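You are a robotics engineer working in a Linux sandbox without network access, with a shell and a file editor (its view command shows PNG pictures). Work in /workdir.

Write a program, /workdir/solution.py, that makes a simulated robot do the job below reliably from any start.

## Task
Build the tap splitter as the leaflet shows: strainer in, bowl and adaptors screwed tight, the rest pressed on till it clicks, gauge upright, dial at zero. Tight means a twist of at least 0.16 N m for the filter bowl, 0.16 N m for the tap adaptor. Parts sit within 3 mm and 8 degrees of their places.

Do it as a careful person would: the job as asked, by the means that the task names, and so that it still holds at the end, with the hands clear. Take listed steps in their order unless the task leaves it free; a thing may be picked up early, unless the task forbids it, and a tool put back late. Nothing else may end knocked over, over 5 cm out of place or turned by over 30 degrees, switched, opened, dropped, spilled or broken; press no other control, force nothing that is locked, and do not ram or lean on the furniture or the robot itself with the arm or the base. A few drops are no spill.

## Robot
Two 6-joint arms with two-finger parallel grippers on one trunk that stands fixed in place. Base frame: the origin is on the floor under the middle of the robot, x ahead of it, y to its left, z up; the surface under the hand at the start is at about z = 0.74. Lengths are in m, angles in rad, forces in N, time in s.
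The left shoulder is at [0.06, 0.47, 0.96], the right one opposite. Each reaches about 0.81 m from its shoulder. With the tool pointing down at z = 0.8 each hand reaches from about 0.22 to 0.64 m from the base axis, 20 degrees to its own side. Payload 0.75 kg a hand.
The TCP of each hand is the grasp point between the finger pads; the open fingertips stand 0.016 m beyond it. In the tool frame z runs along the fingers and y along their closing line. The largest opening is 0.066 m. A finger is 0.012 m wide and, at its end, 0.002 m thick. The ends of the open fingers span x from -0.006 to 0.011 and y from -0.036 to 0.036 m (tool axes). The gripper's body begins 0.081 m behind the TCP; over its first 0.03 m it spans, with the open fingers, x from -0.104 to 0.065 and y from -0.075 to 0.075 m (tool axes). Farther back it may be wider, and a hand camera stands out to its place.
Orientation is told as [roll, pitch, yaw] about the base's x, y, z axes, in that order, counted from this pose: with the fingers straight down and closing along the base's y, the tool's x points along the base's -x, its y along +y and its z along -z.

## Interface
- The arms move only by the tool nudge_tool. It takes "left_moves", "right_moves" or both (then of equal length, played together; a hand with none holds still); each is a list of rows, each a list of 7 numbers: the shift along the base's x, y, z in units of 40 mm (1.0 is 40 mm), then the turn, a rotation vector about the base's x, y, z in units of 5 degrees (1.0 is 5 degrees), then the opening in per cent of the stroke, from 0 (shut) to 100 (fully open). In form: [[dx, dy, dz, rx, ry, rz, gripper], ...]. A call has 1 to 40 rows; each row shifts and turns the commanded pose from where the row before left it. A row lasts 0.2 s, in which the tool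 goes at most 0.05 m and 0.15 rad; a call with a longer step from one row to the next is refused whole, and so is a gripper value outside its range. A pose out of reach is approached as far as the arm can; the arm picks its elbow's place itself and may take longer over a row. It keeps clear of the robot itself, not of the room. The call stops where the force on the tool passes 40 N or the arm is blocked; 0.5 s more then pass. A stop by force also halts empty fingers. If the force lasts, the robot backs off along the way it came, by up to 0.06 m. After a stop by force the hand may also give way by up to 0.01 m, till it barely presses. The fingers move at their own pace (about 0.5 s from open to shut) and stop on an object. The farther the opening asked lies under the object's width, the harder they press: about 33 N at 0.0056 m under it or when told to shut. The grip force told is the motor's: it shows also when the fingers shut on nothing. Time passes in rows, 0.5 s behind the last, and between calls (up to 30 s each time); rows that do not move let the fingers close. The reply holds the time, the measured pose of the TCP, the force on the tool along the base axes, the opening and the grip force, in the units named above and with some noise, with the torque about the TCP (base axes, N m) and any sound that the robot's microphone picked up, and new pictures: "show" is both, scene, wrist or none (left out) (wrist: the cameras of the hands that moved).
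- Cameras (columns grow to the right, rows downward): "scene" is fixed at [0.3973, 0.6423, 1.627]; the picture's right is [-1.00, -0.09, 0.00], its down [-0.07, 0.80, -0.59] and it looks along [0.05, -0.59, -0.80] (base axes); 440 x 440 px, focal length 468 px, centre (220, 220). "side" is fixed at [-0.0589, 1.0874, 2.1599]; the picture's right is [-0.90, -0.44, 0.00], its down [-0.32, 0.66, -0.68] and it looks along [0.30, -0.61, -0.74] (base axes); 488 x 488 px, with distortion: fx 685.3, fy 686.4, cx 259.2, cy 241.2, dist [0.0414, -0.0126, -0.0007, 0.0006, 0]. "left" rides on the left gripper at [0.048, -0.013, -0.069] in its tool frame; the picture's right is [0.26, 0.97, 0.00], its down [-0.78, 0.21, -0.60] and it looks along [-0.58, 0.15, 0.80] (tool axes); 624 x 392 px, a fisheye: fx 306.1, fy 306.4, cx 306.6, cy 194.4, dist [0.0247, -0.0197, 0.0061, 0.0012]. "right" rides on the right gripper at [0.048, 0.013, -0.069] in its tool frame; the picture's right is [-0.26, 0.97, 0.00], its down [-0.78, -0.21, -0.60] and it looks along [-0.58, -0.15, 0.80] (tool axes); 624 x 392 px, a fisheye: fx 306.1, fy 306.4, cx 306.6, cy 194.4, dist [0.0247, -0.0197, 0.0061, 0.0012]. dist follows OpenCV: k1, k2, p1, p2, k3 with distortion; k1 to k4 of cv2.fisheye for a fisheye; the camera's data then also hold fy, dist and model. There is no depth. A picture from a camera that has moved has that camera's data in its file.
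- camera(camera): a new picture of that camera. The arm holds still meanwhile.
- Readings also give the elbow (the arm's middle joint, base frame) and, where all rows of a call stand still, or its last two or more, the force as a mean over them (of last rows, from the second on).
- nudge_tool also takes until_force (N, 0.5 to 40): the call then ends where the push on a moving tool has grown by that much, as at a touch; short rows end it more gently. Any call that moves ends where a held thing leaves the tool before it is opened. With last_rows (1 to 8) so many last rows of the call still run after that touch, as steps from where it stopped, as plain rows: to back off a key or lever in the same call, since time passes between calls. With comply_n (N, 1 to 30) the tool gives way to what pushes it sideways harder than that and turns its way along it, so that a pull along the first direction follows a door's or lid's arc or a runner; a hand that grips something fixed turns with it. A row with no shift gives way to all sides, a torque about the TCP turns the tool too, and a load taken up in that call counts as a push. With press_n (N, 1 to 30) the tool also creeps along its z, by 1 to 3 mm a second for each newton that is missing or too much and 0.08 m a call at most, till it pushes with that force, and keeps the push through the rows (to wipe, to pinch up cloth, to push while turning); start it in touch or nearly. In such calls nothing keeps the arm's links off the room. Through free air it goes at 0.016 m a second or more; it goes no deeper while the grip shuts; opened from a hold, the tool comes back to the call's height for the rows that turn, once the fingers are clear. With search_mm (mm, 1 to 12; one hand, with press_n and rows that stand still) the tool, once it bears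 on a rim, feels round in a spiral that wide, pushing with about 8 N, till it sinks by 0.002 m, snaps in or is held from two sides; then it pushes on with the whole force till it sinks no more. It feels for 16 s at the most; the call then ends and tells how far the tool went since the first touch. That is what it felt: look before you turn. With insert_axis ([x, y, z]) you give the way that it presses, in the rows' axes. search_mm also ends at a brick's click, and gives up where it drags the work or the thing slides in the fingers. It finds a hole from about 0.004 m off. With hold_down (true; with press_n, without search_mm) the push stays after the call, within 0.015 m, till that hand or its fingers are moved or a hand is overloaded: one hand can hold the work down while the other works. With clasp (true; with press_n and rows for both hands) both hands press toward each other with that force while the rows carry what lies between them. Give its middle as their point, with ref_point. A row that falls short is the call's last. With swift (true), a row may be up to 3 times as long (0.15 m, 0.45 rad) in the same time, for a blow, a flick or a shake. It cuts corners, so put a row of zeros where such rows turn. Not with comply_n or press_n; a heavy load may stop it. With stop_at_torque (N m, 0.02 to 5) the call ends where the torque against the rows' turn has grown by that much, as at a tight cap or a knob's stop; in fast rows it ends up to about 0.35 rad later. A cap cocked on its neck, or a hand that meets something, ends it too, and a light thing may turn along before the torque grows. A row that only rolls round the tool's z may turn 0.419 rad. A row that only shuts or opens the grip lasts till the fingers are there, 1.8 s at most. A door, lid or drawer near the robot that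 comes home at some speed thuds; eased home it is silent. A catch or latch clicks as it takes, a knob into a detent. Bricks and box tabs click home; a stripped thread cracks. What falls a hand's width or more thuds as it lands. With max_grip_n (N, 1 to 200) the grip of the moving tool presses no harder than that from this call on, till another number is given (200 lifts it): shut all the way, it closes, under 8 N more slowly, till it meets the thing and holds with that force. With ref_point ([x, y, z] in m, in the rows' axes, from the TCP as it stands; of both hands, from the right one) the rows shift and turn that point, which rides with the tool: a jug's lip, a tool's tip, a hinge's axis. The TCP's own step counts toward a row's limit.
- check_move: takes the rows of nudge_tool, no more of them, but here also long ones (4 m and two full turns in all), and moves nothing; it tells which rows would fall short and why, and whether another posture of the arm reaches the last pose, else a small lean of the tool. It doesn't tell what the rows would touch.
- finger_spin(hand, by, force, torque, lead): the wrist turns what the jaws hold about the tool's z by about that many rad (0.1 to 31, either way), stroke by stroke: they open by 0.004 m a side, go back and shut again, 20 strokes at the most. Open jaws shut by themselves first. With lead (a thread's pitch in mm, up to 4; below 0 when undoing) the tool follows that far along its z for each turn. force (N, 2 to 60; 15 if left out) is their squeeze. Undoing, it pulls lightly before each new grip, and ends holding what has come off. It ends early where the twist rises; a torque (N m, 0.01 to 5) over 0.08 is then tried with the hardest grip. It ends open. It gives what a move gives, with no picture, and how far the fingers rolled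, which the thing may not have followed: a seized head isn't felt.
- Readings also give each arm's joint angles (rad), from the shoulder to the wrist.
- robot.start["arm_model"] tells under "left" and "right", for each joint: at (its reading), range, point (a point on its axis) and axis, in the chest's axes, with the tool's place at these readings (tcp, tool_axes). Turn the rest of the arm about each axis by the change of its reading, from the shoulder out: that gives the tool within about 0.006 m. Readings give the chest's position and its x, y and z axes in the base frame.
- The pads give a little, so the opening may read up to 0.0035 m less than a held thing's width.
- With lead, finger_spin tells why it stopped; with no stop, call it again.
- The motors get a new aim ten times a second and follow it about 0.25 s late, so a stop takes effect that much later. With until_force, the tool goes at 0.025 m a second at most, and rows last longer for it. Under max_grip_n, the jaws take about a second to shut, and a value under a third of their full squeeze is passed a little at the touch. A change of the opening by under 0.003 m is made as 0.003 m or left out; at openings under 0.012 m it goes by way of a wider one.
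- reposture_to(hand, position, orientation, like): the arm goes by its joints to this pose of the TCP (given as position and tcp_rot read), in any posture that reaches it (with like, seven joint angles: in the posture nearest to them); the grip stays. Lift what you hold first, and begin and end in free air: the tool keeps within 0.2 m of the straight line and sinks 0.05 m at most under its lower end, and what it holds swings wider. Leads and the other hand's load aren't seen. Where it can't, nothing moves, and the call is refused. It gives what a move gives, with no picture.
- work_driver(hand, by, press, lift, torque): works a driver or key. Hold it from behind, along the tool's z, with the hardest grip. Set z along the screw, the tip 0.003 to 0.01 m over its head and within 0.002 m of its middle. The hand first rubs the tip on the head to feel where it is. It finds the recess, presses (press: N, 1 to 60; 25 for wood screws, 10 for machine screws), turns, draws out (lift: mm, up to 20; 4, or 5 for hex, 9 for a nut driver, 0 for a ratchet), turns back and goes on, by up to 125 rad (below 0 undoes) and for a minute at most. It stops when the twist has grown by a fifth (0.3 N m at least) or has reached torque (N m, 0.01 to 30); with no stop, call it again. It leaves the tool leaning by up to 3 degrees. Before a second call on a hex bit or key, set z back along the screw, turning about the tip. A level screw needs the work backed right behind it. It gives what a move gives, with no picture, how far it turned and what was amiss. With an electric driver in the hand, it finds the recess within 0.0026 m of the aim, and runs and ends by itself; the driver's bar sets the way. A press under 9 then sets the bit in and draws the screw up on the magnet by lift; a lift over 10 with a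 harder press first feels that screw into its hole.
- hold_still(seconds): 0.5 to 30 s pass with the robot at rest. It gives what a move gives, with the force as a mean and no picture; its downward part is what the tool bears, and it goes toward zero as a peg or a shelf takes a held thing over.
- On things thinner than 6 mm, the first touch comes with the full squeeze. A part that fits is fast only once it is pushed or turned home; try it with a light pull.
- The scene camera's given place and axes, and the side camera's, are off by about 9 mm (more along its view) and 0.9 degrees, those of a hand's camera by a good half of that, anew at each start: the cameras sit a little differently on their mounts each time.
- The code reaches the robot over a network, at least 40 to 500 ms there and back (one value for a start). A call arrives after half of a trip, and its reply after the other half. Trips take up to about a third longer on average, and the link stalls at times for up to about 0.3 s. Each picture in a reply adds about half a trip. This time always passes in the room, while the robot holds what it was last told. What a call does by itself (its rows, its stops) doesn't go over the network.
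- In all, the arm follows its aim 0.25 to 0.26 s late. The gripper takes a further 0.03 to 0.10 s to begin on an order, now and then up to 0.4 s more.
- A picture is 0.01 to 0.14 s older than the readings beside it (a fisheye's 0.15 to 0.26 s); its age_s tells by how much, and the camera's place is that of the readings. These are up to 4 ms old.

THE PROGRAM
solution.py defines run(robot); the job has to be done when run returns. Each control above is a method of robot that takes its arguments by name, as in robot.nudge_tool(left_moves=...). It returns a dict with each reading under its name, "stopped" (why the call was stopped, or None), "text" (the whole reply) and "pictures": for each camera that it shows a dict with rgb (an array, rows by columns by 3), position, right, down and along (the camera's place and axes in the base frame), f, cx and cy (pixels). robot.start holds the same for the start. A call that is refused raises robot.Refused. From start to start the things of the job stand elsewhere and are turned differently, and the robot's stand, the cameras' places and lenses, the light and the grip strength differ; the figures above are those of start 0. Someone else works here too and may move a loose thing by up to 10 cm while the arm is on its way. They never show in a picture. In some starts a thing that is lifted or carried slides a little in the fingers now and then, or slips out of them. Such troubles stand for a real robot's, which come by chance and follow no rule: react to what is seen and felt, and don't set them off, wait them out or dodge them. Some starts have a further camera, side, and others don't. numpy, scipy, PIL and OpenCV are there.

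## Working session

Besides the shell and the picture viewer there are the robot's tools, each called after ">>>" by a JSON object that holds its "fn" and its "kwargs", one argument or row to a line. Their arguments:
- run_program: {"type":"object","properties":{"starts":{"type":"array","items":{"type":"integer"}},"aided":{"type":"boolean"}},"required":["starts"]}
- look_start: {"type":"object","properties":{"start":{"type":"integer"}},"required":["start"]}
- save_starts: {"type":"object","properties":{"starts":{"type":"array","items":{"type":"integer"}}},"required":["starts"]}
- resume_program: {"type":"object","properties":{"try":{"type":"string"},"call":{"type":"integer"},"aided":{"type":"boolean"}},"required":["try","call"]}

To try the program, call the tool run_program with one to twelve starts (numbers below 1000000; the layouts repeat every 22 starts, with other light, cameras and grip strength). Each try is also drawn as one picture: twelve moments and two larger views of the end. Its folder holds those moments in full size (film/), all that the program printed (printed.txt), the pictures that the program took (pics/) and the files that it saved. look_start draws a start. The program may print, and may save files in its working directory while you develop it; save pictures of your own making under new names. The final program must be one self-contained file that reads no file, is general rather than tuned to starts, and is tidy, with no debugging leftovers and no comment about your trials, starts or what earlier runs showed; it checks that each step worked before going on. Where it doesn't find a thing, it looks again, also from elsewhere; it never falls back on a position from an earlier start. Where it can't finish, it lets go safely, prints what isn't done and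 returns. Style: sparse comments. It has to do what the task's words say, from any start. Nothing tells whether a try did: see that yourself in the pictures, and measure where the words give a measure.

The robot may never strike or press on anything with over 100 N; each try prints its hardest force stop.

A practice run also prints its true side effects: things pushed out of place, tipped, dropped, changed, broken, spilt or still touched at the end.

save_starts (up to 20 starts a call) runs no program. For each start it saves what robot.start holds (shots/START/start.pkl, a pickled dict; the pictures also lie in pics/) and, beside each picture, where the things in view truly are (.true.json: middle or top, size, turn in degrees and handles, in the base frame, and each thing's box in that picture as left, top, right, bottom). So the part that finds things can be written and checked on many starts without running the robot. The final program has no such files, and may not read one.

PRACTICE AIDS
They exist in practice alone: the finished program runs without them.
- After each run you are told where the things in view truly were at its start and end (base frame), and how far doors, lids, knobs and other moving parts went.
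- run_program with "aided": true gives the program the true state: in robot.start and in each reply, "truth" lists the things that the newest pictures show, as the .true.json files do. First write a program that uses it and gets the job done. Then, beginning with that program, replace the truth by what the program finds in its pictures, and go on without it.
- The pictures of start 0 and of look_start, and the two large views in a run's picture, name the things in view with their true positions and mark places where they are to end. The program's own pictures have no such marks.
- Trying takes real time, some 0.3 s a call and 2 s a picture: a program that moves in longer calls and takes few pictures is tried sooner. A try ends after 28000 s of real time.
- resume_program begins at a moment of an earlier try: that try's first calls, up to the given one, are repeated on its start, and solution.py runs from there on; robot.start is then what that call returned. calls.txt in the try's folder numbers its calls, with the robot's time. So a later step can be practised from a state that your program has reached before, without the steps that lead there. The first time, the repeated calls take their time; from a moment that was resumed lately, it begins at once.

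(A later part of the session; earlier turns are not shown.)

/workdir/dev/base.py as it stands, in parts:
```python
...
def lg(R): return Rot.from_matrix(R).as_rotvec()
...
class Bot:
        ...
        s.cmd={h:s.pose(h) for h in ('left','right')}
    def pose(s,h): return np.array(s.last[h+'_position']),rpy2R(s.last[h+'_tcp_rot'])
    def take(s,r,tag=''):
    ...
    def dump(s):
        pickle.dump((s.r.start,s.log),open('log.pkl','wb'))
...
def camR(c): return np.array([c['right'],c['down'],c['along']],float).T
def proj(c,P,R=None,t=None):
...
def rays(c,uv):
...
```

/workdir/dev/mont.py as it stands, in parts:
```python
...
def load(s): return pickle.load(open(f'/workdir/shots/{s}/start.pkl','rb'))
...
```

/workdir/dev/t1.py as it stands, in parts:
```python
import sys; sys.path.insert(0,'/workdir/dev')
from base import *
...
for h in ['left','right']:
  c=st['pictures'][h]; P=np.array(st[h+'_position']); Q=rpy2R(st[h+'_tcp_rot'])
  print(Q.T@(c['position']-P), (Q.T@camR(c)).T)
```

>>> {"fn": "run_program", "kwargs": {
  "starts": [0],
  "aided": true
}}

```text
start 0: the program ran to its end; ended at 167 s after 195 calls; force stops 0; side effects: none; picture: runs/006_start0/film.png
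truly, at the start (base frame, m): mesh strainer middle [0.278, 0.171, 0.765], turned -138.0 degrees; filter bowl middle [0.509, 0.266, 0.762], turned 129.0 degrees; tap adaptor middle [0.399, -0.141, 0.754], turned 8.0 degrees; tap adaptor middle [0.619, -0.219, 0.754], turned -152.0 degrees; tap adaptor middle [0.412, -0.459, 0.754], turned -61.0 degrees; valve handle middle [0.65, 0.376, 0.75], turned -132.0 degrees; valve handle middle [0.407, 0.236, 0.75], turned -118.0 degrees; valve handle middle [0.469, 0.337, 0.75], turned -176.0 degrees; timer dial middle [0.586, 0.262, 0.749], turned -3.0 degrees; pressure gauge middle [0.583, 0.342, 0.755], turned -9.0 degrees; hose connector middle [0.544, -0.466, 0.754], turned 16.0 degrees; sprinkler head middle [0.6, -0.343, 0.764], turned -8.0 degrees; spray nozzle middle [0.388, -0.311, 0.754], turned 97.0 degrees
truly, at the end (base frame, m): mesh strainer middle [0.278, 0.171, 0.765], turned -138.0 degrees; filter bowl middle [0.509, 0.266, 0.762], turned 129.0 degrees; tap adaptor middle [0.399, -0.141, 0.754], turned 8.0 degrees; tap adaptor middle [0.619, -0.219, 0.754], turned -152.0 degrees; tap adaptor middle [0.412, -0.459, 0.754], turned -61.0 degrees; valve handle middle [0.65, 0.376, 0.75], turned -132.0 degrees; valve handle middle [0.407, 0.236, 0.75], turned -118.0 degrees; valve handle middle [0.469, 0.337, 0.75], turned -176.0 degrees; timer dial middle [0.586, 0.262, 0.749], turned -3.0 degrees; pressure gauge middle [0.583, 0.342, 0.755], turned -9.0 degrees; hose connector middle [0.544, -0.466, 0.754], turned 16.0 degrees; sprinkler head middle [0.6, -0.343, 0.764], turned -8.0 degrees; spray nozzle middle [0.388, -0.311, 0.754], turned 97.0 degrees
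.6 None
right go [ 0.395  -0.0787  0.8831] err mm [-34.7 -54.6  -6.5] deg [-1.2  0.9 -9.6] F [8.7, 8.0, -2.9] T [-0.25, 0.14, 0.09] t 145.4 None
right go [ 0.4589 -0.1092  0.8829] err mm [-41.2 -53.3  -3.9] deg [-0.6  1.7 -9.1] F [-2.6, -2.1, -2.0] T [-0.22, 0.16, 0.04] t 146.7 None
right go [ 0.4589 -0.1092  0.8829] err mm [-40.7 -53.6  -3.9] deg [-0.6  1.6 -9.4] F [-1.6, -1.5, -2.4] T [-0.25, 0.21, 0.08] t 147.5 None
right go [ 0.3646 -0.0871  0.8964] err mm [-33.5 -53.1  -1.4] deg [ 0.2  5.3 -8.6] F [8.1, 6.8, -1.4] T [-0.15, 0.15, 0.1] t 149.0 None
right go [ 0.3646 -0.0871  0.8964] err mm [-34.7 -53.2  -1.2] deg [ 0.7  5.5 -8.9] F [8.4, 7.9, -1.3] T [-0.17, 0.24, 0.14] t 149.8 None
right go [ 0.4661 -0.059   0.8585] err mm [-36.2 -55.    3.5] deg [ 0.9 -0.6 -9.5] F [-11.1, -10.7, -0.7] T [0.15, -0.1, 0.0] t 151.5 None
right go [ 0.4661 -0.059   0.8585] err mm [-35.3 -54.6   3. ] deg [ 0.7 -0.6 -9.4] F [-11.4, -11.6, -0.8] T [0.26, -0.17, 0.04] t 152.3 None
right go [ 0.4305 -0.0113  0.8923] err mm [-33.9 -56.6 -10.7] deg [ 0.5  3.3 -9.1] F [9.6, 10.0, -1.9] T [-0.21, 0.1, 0.1] t 153.9 None
right go [ 0.4305 -0.0113  0.8923] err mm [-34.2 -56.8 -11. ] deg [ 0.7  3.2 -9.1] F [9.9, 11.7, -2.9] T [-0.29, 0.15, 0.05] t 154.7 None
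right go [ 0.5224 -0.126   0.8672] err mm [-35.7 -53.8   4.5] deg [-1.6  3.7 -9.1] F [-12.1, -5.4, -0.6] T [-0.06, -0.2, -0.08] t 156.4 None
right go [ 0.5224 -0.126   0.8672] err mm [-35.4 -53.6   4.6] deg [-1.5  3.9 -9.2] F [-13.7, -4.7, 0.9] T [0.0, -0.27, -0.11] t 157.2 None
right go [ 0.4602 -0.0437  0.8955] err mm [-35.5 -54.2   2.1] deg [ 1.  -0.2 -9.8] F [-10.9, -11.5, -1.6] T [0.21, -0.1, 0.0] t 158.7 None
right go [ 0.4602 -0.0437  0.8955] err mm [-35.1 -54.2   1.8] deg [ 0.8 -0.4 -9.8] F [-10.8, -12.5, -1.8] T [0.28, -0.12, 0.05] t 159.5 None
right go [4.554e-01 5.000e-04 9.000e-01] err mm [-36.8 -52.9  -7.7] deg [-1.5  2.8 -9.3] F [9.2, 11.1, -0.2] T [-0.26, 0.14, 0.05] t 160.8 None
right go [4.554e-01 5.000e-04 9.000e-01] err mm [-36.5 -52.4  -7.6] deg [-1.3  2.9 -9.3] F [9.3, 11.7, 0.2] T [-0.26, 0.14, 0.11] t 161.6 None
right go [ 0.3999 -0.1151  0.8873] err mm [-34.5 -52.4  -3.4] deg [ 0.9  0.9 -9.7] F [8.5, 9.7, -1.3] T [-0.17, 0.25, -0.06] t 163.3 None
right go [ 0.3999 -0.1151  0.8873] err mm [-35.  -53.4  -3.5] deg [ 0.8  0.9 -9.6] F [8.5, 8.2, -1.6] T [-0.21, 0.26, -0.09] t 164.1 None
right go [ 0.3 -0.4  1. ] err mm [-33.1 -50.3   3.7] deg [ 0.8  0.3 -9.9] F [4.1, 0.8, -2.0] T [0.06, -0.29, 0.0] t 167.0 None
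```

```bash
cd /workdir; ls runs; ls runs/006*/pics/*.png | xargs -n1 basename | tr '\n' ' '
```

```text
002_start1
004_start0
005_start0
006_start0
000_left.png 000_right.png 000_scene.png 000_side.png 006_left.png 009_left.png 013_left.png 016_left.png 019_left.png 026_left.png 029_left.png 033_left.png 036_left.png 040_left.png 043_left.png 046_left.png 050_left.png 053_left.png 057_left.png 060_left.png 063_left.png 067_left.png 070_left.png 074_left.png 077_left.png 080_left.png 084_left.png 087_left.png 091_left.png 095_left.png 098_left.png 102_left.png 105_left.png 109_left.png 112_left.png 118_right.png 122_right.png 125_right.png 128_right.png 132_right.png 138_right.png 141_right.png 145_right.png 148_right.png 151_right.png 155_right.png 158_right.png 161_right.png 165_right.png 168_right.png 171_right.png 175_right.png 178_right.png 181_right.png 185_right.png 188_right.png 191_right.png 195_right.png 198_right.png 201_right.png 204_right.png 208_right.png 211_right.png 214_right.png 217_right.png 221_right.png 
```

```bash
cd /workdir; python3 dev/show.py 006 '02[6-9]' '0[3-9]' '10[0-9]' '11[0-2]' -c 5 -s 0.62 -r; python3 dev/show.py 006 '13[8]' '1[4-9][0-9]' '2[0-9][0-9]' -c 5 -s 0.62 -r -o view/v2.png; grep -n "out of reach" -m3 runs/006*/printed.txt; awk '{print}' runs/006*/printed.txt | cut -c1-100 | awk 'NR%4==0' | head -32
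```

```text
left go [0.33 0.5  0.86] err mm [ 0.6 -1.   7.9] deg [-0.4 -0.6 -0.1] F [2.1, -0.9, 6.8] T [0.02, 0.
0.0499
left go [0.33 0.5  0.86] err mm [-0.1 -0.4  7.6] deg [-0.8 -0.6 -0.1] F [0.2, 0.1, 3.2] T [0.0, -0.0
left go [0.33 0.5  0.86] err mm [-0.1 -0.4  7.6] deg [-0.8 -0.6 -0.1] F [0.8, -0.1, 4.0] T [0.01, -0
left go [0.5214 0.2003 0.8629] err mm [-1.6  1.7  1.3] deg [0.1 1.7 0.7] F [-11.7, 7.6, -0.7] T [-0.
left go [0.3857 0.0916 0.8898] err mm [ -0.5   3.2 -15.2] deg [1.3 2.7 0. ] F [9.3, -12.6, -1.6] T [
left go [0.4197 0.0753 0.8633] err mm [ -1.4   6.3 -18.6] deg [ 1.4  2.5 -0.4] F [12.5, -13.0, -3.5]
left go [0.3878 0.0905 0.8719] err mm [-3.5  4.2 -0.6] deg [-0.7  1.1 -0.4] F [-8.9, 12.9, -0.9] T [
left go [0.4852 0.1509 0.8926] err mm [-4.2  1.8 -0.6] deg [-0.4  0.4  0.2] F [-14.8, 10.8, -2.0] T 
left go [0.4252 0.1522 0.8942] err mm [ -4.5  -0.1 -14.1] deg [ 1.3  1.5 -0.5] F [10.6, -11.2, -2.2]
left go [0.4295 0.0711 0.8596] err mm [-4.2  4.2 -0.3] deg [ 0.1 -0.3 -0.1] F [-13.3, 12.5, -0.9] T 
left go [0.4229 0.0847 0.9205] err mm [ 0.6  1.7 -7.5] deg [0.4 0.4 0.3] F [9.9, -8.1, 2.8] T [0.21,
left go [0.4239 0.1908 0.9022] err mm [ -3.5   0.  -13.1] deg [0.9 1.4 0.4] F [14.6, -6.2, -1.8] T [
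left go [ 0.3799 -0.0112  0.9011] err mm [ -0.6   1.9 -25.1] deg [ 2.   1.1 -0.2] F [6.0, -10.5, -3.
left go [0.4723 0.1309 0.8756] err mm [-2.   0.8 -0.2] deg [ 1.  -0.6  0.6] F [-12.4, 5.6, 1.2] T [0
left go [0.4235 0.0736 0.9042] err mm [ -1.2   1.5 -20.3] deg [2.2 0.9 0.3] F [13.0, -14.3, -0.2] T 
left go [0.5246 0.1345 0.8657] err mm [ -4.4   0.9 -23.5] deg [2.3 1.1 0.1] F [9.0, -5.6, -4.9] T [-
left go [0.3 0.4 1. ] err mm [ 2.8 -3.   1.4] deg [-0.5  0.2  0.2] F [9.2, -4.0, 2.4] T [-0.18, -0.2
0.066
right go [ 0.33 -0.5   0.86] err mm [-1.2  1.2  6.9] deg [ 0.7 -0.6 -0.1] F [3.6, 0.9, 4.1] T [-0.04
right go [ 0.33 -0.5   0.86] err mm [-1.5  1.2  6.8] deg [ 0.7 -0.5 -0.1] F [-3.2, 0.4, 1.0] T [-0.0
0.0
right go [ 0.5492 -0.0687  0.8956] err mm [-37.5 -52.2 -14.5] deg [ 0.6  5.1 -8.9] F [15.1, 12.2, -1
right go [ 0.4907 -0.1457  0.9059] err mm [-35.9 -54.9   4.2] deg [-0.1  1.8 -9.5] F [-11.0, -8.0, -
right go [ 0.48   -0.146   0.9018] err mm [-36.7 -52.5   5.1] deg [-1.4  2.5 -9.1] F [-11.9, -7.2, -
right go [ 0.4518 -0.0872  0.8843] err mm [-37.5 -56.1   5.5] deg [ 5.   0.6 -8.2] F [-6.2, -9.5, 0.
right go [ 0.4189 -0.0502  0.8718] err mm [-36.4 -51.9   4.4] deg [-0.2 -0.5 -9.5] F [-11.8, -12.4, 
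right go [ 0.418  -0.2146  0.8772] err mm [-37.3 -52.7  -1. ] deg [-0.   4.4 -9.1] F [9.8, 5.2, -1.8
right go [ 0.383  -0.1389  0.8899] err mm [-36.  -54.8   7.8] deg [ 1.1 -1.2 -9.6] F [-8.9, -9.2, -0
right go [ 0.4633 -0.1699  0.8685] err mm [-39.1 -53.7  -4.6] deg [-1.3  3.4 -9.9] F [-4.1, -0.7, -4
right go [ 0.4397 -0.1275  0.9094] err mm [-35.3 -50.8  -5.7] deg [-0.7 -0.6 -9.4] F [11.2, 9.2, -0.
right go [ 0.4589 -0.1092  0.8829] err mm [-40.7 -53.6  -3.9] deg [-0.6  1.6 -9.4] F [-1.6, -1.5, -2
```

View /workdir/view/v.png

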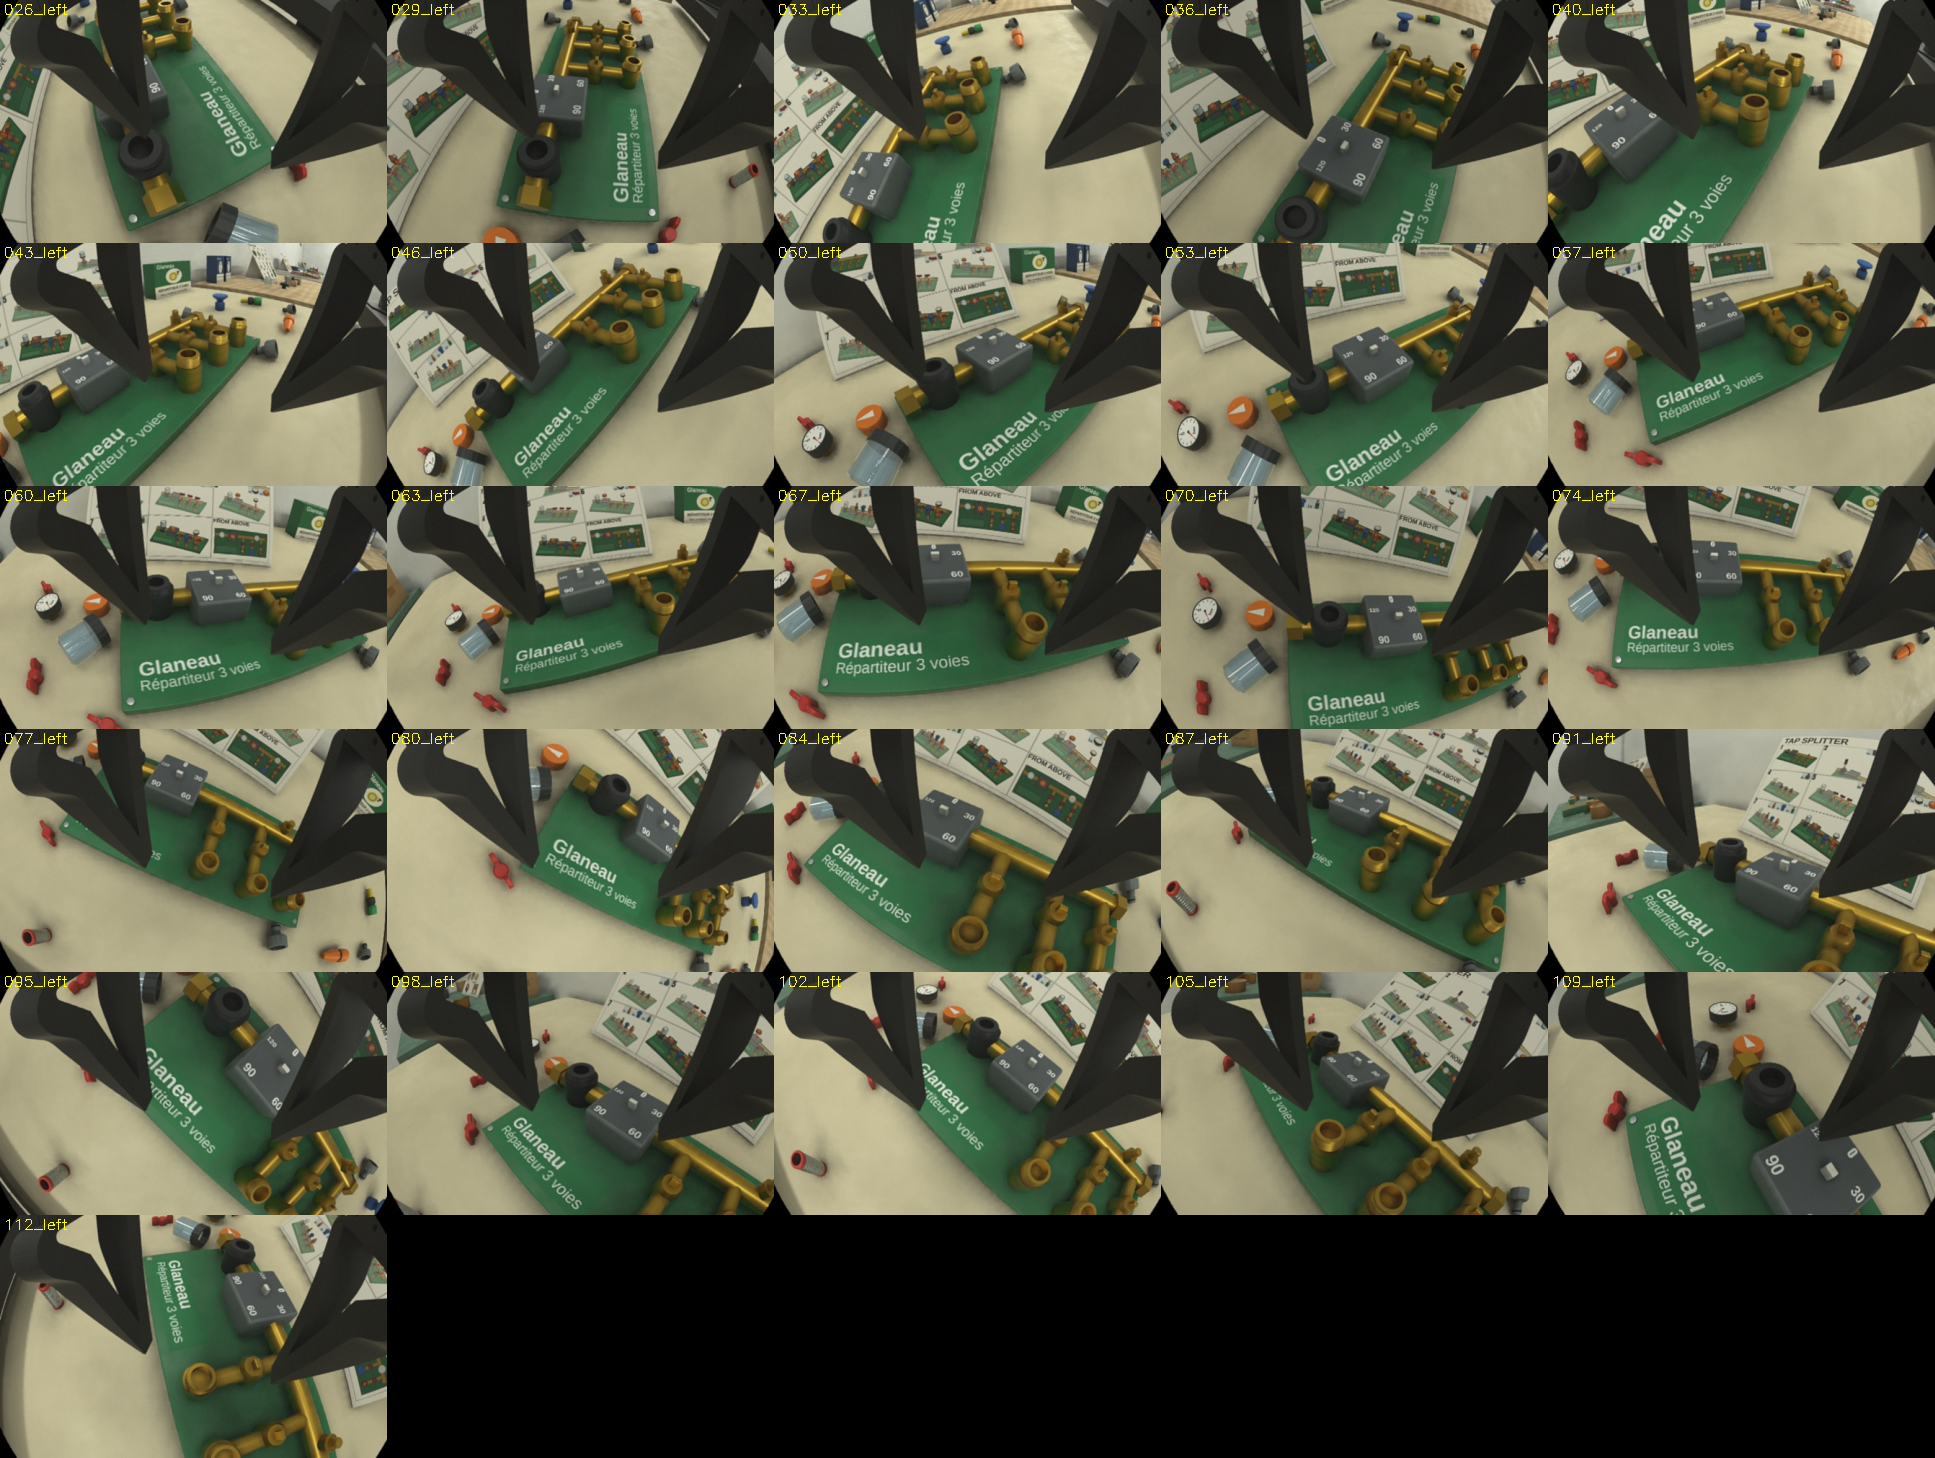

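View /workdir/view/v2.png

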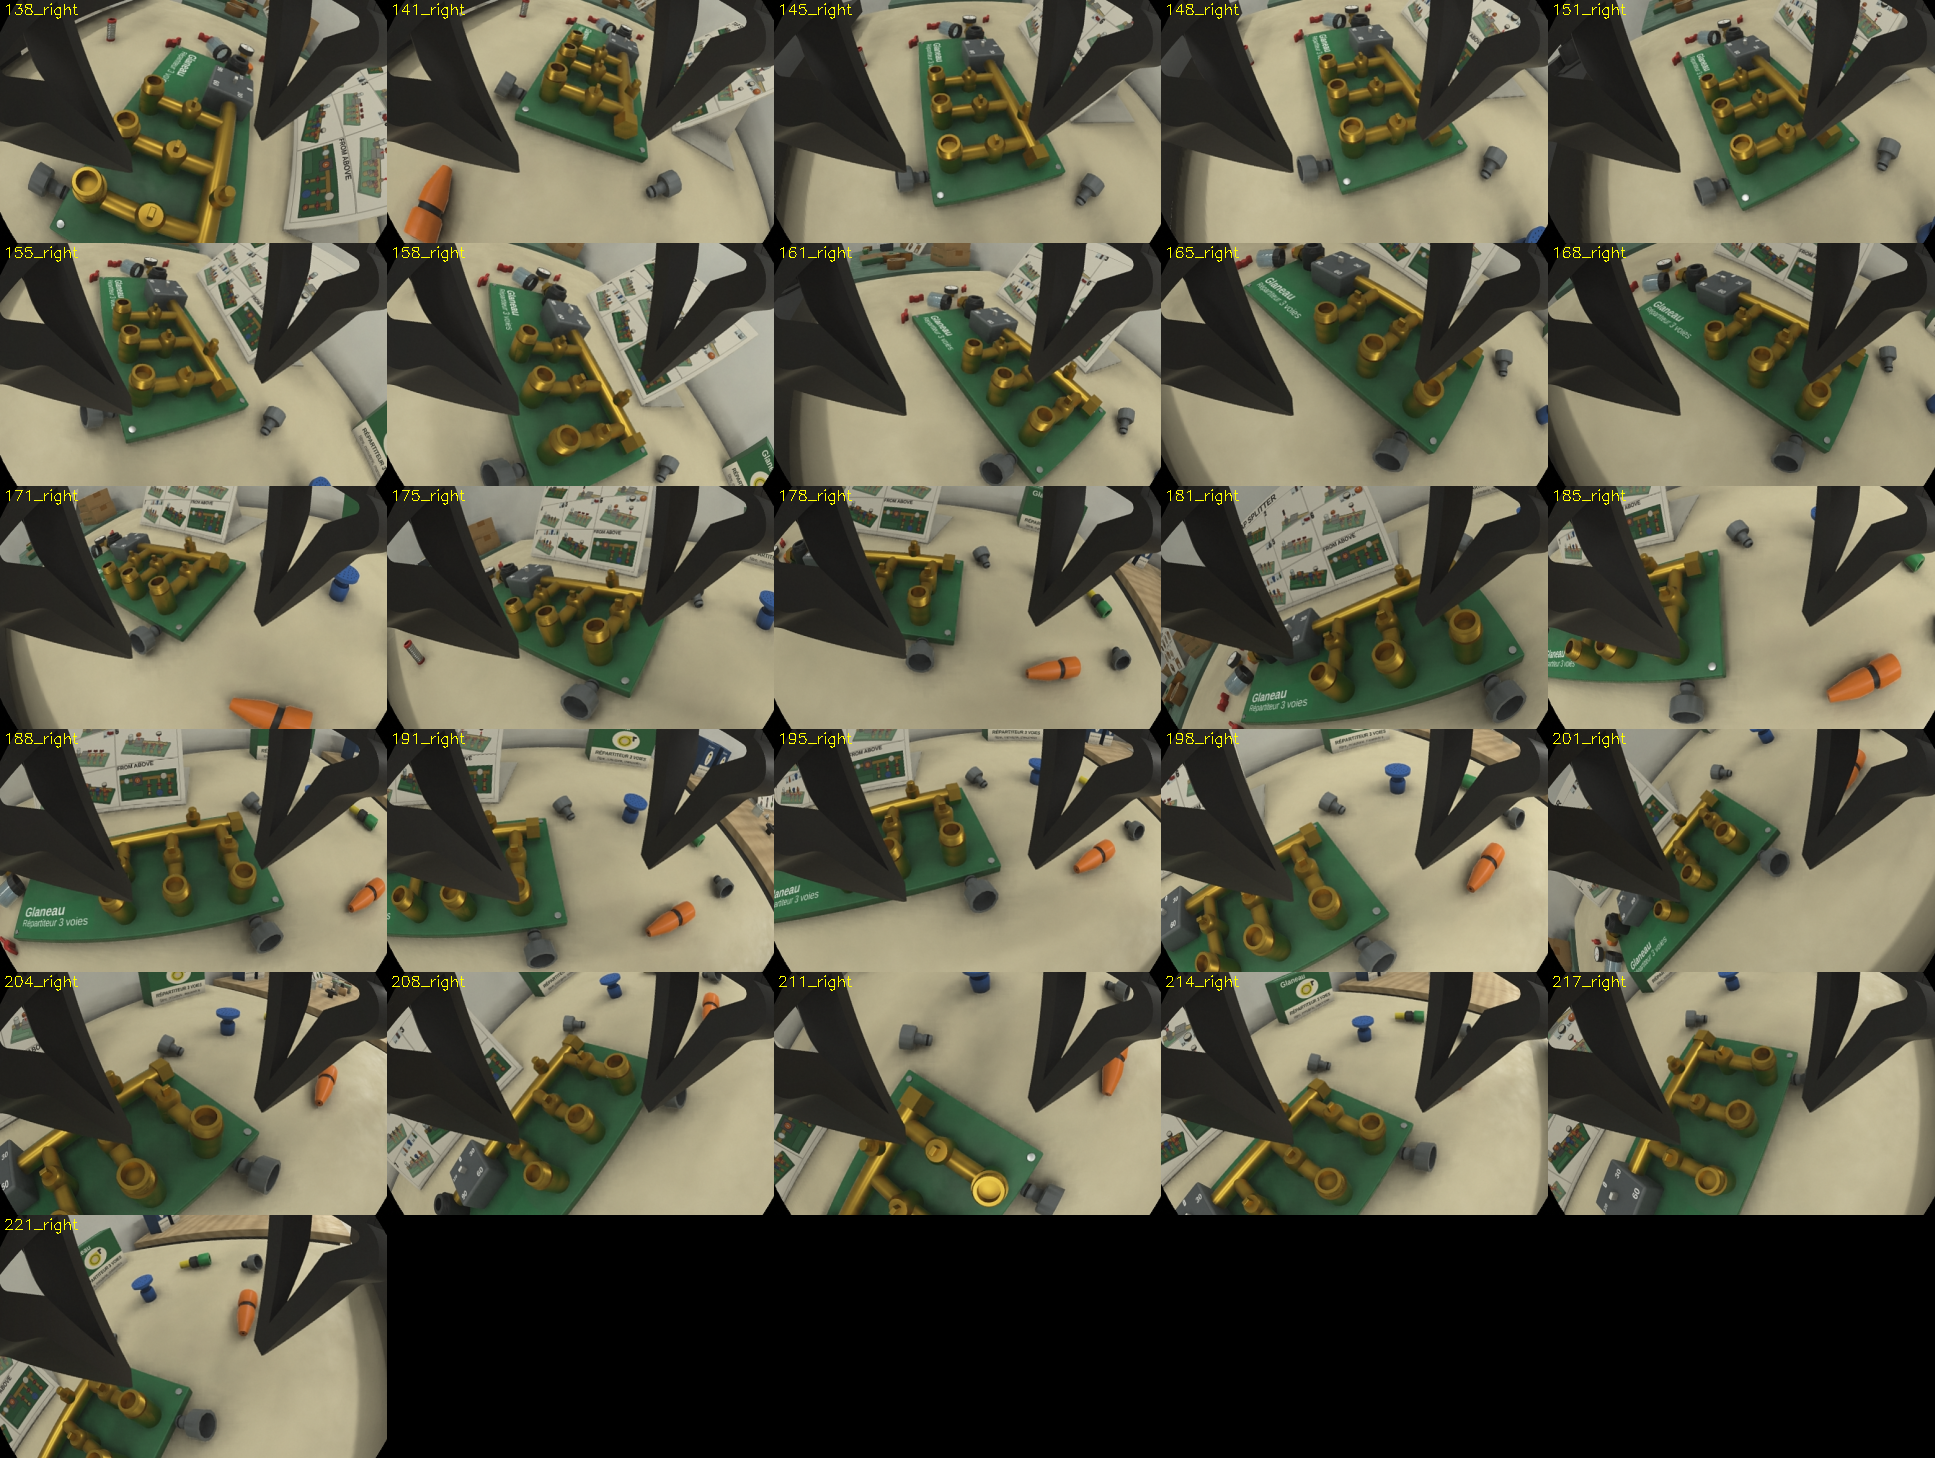

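```bash
cd /workdir; cat > dev/sfm.py <<'E'
import sys; sys.path.insert(0,'/workdir/dev')
from base import *
from scipy.optimize import least_squares
from scipy.sparse import lil_matrix
st,log=pickle.load(open('/workdir/runs/006_start0/log.pkl','rb'))
V=[]
for t,r in log:
    if t=='go': last=r
    else:
        for h,c in r['pictures'].items():
            c=dict(c); c['hand']=h; c['r']={k:v for k,v in last.items() if k not in('pictures','truth')}; V.append(c)
import glob,os
names=sorted(os.path.basename(f)[:-4] for f in glob.glob('/workdir/runs/006_start0/pics/*.png') if '000_' not in f)
for c,n in zip(V,names): c['name']=n
fing=[c for i,c in enumerate(V) if i<5 or 31<=i<36]
V=[c for i,c in enumerate(V) if not(i<5 or 31<=i<36)]
masks={}
for h in ('left','right'):
    m=np.percentile(np.array([c['rgb'].max(2) for c in V if c['hand']==h]),70,axis=0)<75
    masks[h]=(~cv2.dilate(m.astype(np.uint8),np.ones((11,11))).astype(bool)).astype(np.uint8)
sift=cv2.SIFT_create(contrastThreshold=0.015,enable_precise_upscale=True)
for c in V:
    k,d=sift.detectAndCompute(cv2.cvtColor(c['rgb'],cv2.COLOR_RGB2GRAY),masks[c['hand']])
    c['uv']=np.array([x.pt for x in k]); d=np.sqrt(d/d.sum(1,keepdims=True)); c['d']=d; c['ray']=rays(c,c['uv']); c['sz']=np.array([x.size for x in k])
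    c['R']=Rot.from_matrix(camR(c)).as_matrix(); c['t']=np.array(c['position'])
def match(tol,ratio):
    par={}
    def find(a):
        while par.setdefault(a,a)!=a: a=par[a]
        return a
    for i in range(len(V)):
        for j in range(i):
            a,b=V[i],V[j]; S=a['d']@b['d'].T
            ra=a['ray']@a['R'].T; rb=b['ray']@b['R'].T; base=b['t']-a['t']
            n=np.cross(base,ra); n/=np.linalg.norm(n,axis=1,keepdims=True)
            o=np.argsort(-S,1)[:,:2]; d=np.sqrt(np.maximum(2-2*np.take_along_axis(S,o,1),0))
            ok=(d[:,0]<ratio*d[:,1])&(S.argmax(0)[o[:,0]]==np.arange(len(o)))&(abs((n*rb[o[:,0]]).sum(1))<tol)&(d[:,0]<0.45)&(a['sz']<7)
            for k in np.where(ok)[0]: par[find((i,k))]=find((j,o[k,0]))
    T={}
    for a in list(par): T.setdefault(find(a),[]).append(a)
    return [t for t in T.values() if len(t)>=3 and len(set(i for i,_ in t))==len(t)]
def tri(t):
    A=np.zeros((3,3)); b=np.zeros(3)
    for i,k in t:
        d=V[i]['R']@V[i]['ray'][k]; M=np.eye(3)-np.outer(d,d); A+=M; b+=M@V[i]['t']
    if np.linalg.eigvalsh(A)[0]<0.01: return None,9
    X=np.linalg.solve(A,b); e=[]
    for i,k in t:
        v=X-V[i]['t']; e.append(np.arccos(np.clip(v@V[i]['R']@V[i]['ray'][k]/np.linalg.norm(v),-1,1)))
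    return X,np.max(e)
for c in V: c['R0']=c['R'].copy(); c['t0']=c['t'].copy()
for tol,mx,fs in ((0.08,0.1,2.),(0.015,0.02,0.7),(0.005,0.008,0.4)):
    T=[];X=[]
    for t in match(tol,0.75):
        x,e=tri(t)
        if e<mx: T.append(t); X.append(x)
    X=np.array(X); ci=np.array([i for t in T for i,_ in t]); pi=np.array([n for n,t in enumerate(T) for _ in t]); uv=np.array([V[i]['uv'][k] for t in T for i,k in t])
    nc=len(V); Rs=np.array([c['R'] for c in V]); ts=np.array([c['t'] for c in V]); R0s=np.array([c['R0'] for c in V]); t0s=np.array([c['t0'] for c in V])
    from scipy.sparse import coo_matrix; from scipy.sparse.linalg import spsolve
    for it in range(25):
        def pr(Y): return proj(V[0],Y,np.eye(3),np.zeros(3))
        Y=np.einsum('nij,ni->nj',Rs[ci],X[pi]-ts[ci]); r=pr(Y)-uv
        J=np.stack([(pr(Y+1e-6*e)-pr(Y))/1e-6 for e in np.eye(3)],-1)
        JX=J@Rs[ci].transpose(0,2,1); D=X[pi]-ts[ci]
        Jw=np.cross(JX,D[:,None,:]); w=1/np.sqrt(1+(r**2).sum(1)/fs**2)/0.4
        Jall=np.concatenate([Jw,-JX,JX],-1)*w[:,None,None]
        cols=np.concatenate([ci[:,None]*6+np.arange(6),nc*6+pi[:,None]*3+np.arange(3)],1)
        rows=np.arange(2*len(ci)).reshape(-1,2)
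        Js=coo_matrix((Jall.ravel(),(np.repeat(rows.ravel(),9),np.repeat(cols[:,None],2,1).ravel())),shape=(2*len(ci),nc*6+X.size)).tocsr()
        pw=np.r_[np.tile([1/0.05]*3+[1/0.008]*3,nc),np.full(X.size,1.)]**2
        pr0=np.r_[np.c_[Rot.from_matrix(Rs@R0s.transpose(0,2,1)).as_rotvec(),ts-t0s].ravel(),np.zeros(X.size)]
        from scipy.sparse import diags
        dx=spsolve((Js.T@Js+diags(pw)).tocsc(),-(Js.T@(r*w[:,None]).ravel()+pw*pr0))
        d=dx[:nc*6].reshape(-1,6); Rs=Rot.from_rotvec(d[:,:3]).as_matrix()@Rs; ts=ts+d[:,3:]; X=X+dx[nc*6:].reshape(-1,3)
    e=np.linalg.norm(r,axis=1); print(len(T),len(ci),'median px',np.median(e),'min per cam',np.bincount(ci[e<1],minlength=nc).min())
    for i,c in enumerate(V): c['R']=Rs[i]; c['t']=ts[i]; c['n']=int((e[ci==i]<1).sum())
for c in V:
    print(c['name'],c['n'],np.round((c['t']-c['t0'])*1e3,1),np.round(np.degrees(lg(c['R']@c['R0'].T)),1),np.round(np.degrees(lg(c['R0'].T@c['R'])),1))
    for k in ('d','uv','ray','sz'): del c[k]
pickle.dump((V,fing,X),open('/workdir/dev/sfm.pkl','wb'))
E
time python3 dev/sfm.py
```

```text
1098 6590 median px 0.31235950741502605 min per cam 18
1400 8834 median px 0.2475055854402641 min per cam 19
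1530 10043 median px 0.20588133934883185 min per cam 21
026_left 171 [ 8.5 -6.2 -4.6] [-0.9  1.6 -1.6] [-1.4 -1.8  0.9]
029_left 216 [ 8.8 -1.7 -3.6] [-1.   1.3 -1.5] [-0.7 -2.1  0.4]
033_left 294 [ 7.7 -4.9  5. ] [-0.3  1.4 -1.5] [-0.4 -2.1  0. ]
036_left 211 [ 8.2  0.3 -2.7] [-0.9  1.2 -1.5] [-0.2 -2.2  0.3]
040_left 190 [ 5.8 -2.   0.4] [-0.8  0.9 -1.3] [-0.2 -1.8  0. ]
043_left 282 [ 4.8 -2.2  3.2] [-0.5  0.8 -1.3] [ 0.1 -1.6 -0. ]
046_left 324 [ 4.8 -0.8  6.1] [-0.4  2.2 -1.6] [ 0.7 -2.6  0.3]
050_left 365 [2.2 1.8 2.4] [-0.3  1.3 -1.5] [ 0.8 -1.8  0.2]
053_left 292 [ 4.   3.1 -1. ] [-0.9  1.2 -1.5] [ 0.6 -2.   0.3]
057_left 323 [2.5 1.1 3.4] [-1.   1.6 -1.5] [ 1.  -2.2  0.4]
060_left 371 [0.1 2.  1.7] [-0.6  1.1 -1.4] [ 1.1 -1.5  0.4]
063_left 331 [-0.5  0.7  5.7] [-0.5  2.  -1.6] [ 1.6 -2.   0.6]
067_left 301 [-0.4  1.6  0.9] [-1.   1.1 -1.4] [ 1.1 -1.7  0.3]
070_left 373 [ 0.7  3.8 -2.1] [-1.1  0.8 -1.3] [ 0.9 -1.6  0.4]
074_left 293 [ 1.   1.8 -0.3] [-1.4  0.9 -1.2] [ 1.  -1.7  0.3]
077_left 115 [-1.8  0.6  1.5] [-1.5  0.7 -1.1] [ 1.4 -1.3  0.4]
080_left 284 [-5.3  1.2 -1.5] [-1.   0.1 -0.7] [ 0.8 -0.9  0.3]
084_left 337 [-3.5  0.4 -0. ] [-0.9  1.1 -1.5] [ 1.6 -1.   0.9]
087_left 214 [-4.6 -1.9  4.1] [-0.7  1.7 -1.6] [ 1.9 -0.8  1.3]
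091_left 314 [-6.9 -1.3  1.1] [-0.1  2.4 -1.6] [ 1.9 -0.7  2. ]
095_left 168 [-7.  -0.1 -1. ] [-1.5  0.  -0.6] [ 1.2 -1.   0.5]
098_left 324 [-6.2 -1.1  1.2] [-0.7  1.8 -1.6] [ 1.7 -0.6  1.7]
102_left 252 [-5.9 -1.8  2.1] [-1.   1.1 -1.4] [ 1.6 -0.5  1.1]
105_left 221 [-5.8 -3.6  1. ] [-0.3  1.7 -1.6] [ 1.7 -0.2  1.7]
109_left 184 [-8.7 -2.7 -1.6] [-0.8  1.2 -1.5] [ 1.3 -0.2  1.7]
112_left 179 [-7.  -6.3  1.8] [-0.9  0.9 -1.4] [1.3 0.  1.5]
138_right 110 [ 0.5  5.1 -1.3] [ 0.6 -1.2  1.5] [-0.6 -0.1 -1.9]
141_right 38 [5.4 1.2 0.6] [-0.2 -1.   2.2] [-0.3  0.8 -2.3]
145_right 74 [ 4.   1.1 -2.2] [ 0.1 -1.5  1.4] [-0.5 -0.3 -2. ]
148_right 92 [ 3.5  0.4 -2.6] [ 0.1 -1.6  1.3] [-0.4 -0.4 -2. ]
151_right 104 [ 3.   0.2 -3.4] [-0.3 -1.5  0.9] [-0.1 -0.6 -1.7]
155_right 120 [4.6 2.5 0.9] [ 1.1 -1.3  2.5] [-2.2  0.8 -1.9]
158_right 148 [1.3 5.5 2.5] [ 2.2 -0.4  3.4] [-3.5  1.8 -0.9]
161_right 133 [1.2 2.1 2.5] [ 1.8 -1.2  2.1] [-2.3  1.3 -1.4]
165_right 90 [-1.8  1.2 -2. ] [ 1.2 -1.9  1.4] [-2.2  0.3 -1.2]
168_right 122 [-0.8  1.2 -1.7] [ 1.2 -1.9  1.3] [-2.2  0.5 -1.2]
171_right 71 [ 5.1 -3.8 -1.4] [-0.5 -1.5  1.5] [-0.6  0.2 -2.1]
175_right 152 [ 2.  -0.3  0.6] [ 0.5 -1.6  1.6] [-1.3  1.2 -1.5]
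178_right 90 [ 1.5 -1.3 -0.2] [ 1.2 -2.   2. ] [-2.3  1.9 -0.6]
181_right 228 [-2.   1.8 -0.3] [ 0.5 -1.7  1. ] [-1.   1.6 -0.8]
185_right 49 [-0.  -1.8 -4.4] [-0.9 -1.9  1.1] [-1.8  0.  -1.5]
188_right 141 [-1.6  0.9 -1.6] [ 0.8 -2.1  1.2] [-1.9  1.8 -0.3]
191_right 83 [ 1.  -1.3 -2.5] [ 0.4 -2.3  1.6] [-2.4  1.5 -0.4]
195_right 109 [-1.8 -0.5 -0.6] [ 0.8 -2.1  1.5] [-1.8  2.  -0.4]
198_right 55 [-0.5 -0.9 -2.8] [ 0.1 -2.2  1.5] [-1.7  2.  -0.5]
201_right 82 [-1.8 -0.5  2.8] [ 0.  -1.7  1. ] [-0.6  1.6 -0.8]
204_right 47 [-3.3  0.5 -1.8] [ 0.6 -2.2  1.6] [-1.2  2.5  0.1]
208_right 104 [-4.6  2.3  2.7] [ 1.  -1.7  1.6] [ 0.3  2.5 -0.3]
211_right 21 [-1.1 -0.8 -8.6] [-1.7 -1.6  0.6] [-2.2  0.6 -0.8]
214_right 68 [-2.5  0.9 -0.8] [ 0.5 -2.1  1.4] [-0.7  2.5  0.3]
217_right 45 [-4.   1.6 -0.5] [ 0.3 -1.9  0.9] [-0.3  2.1 -0. ]
221_right 75 [-2.5  1.1  3. ] [ 0.9 -1.7  2.1] [ 0.6  2.8 -0.3]
real	1m48.311s
user	2m17.144s
sys	0m2.901s
```

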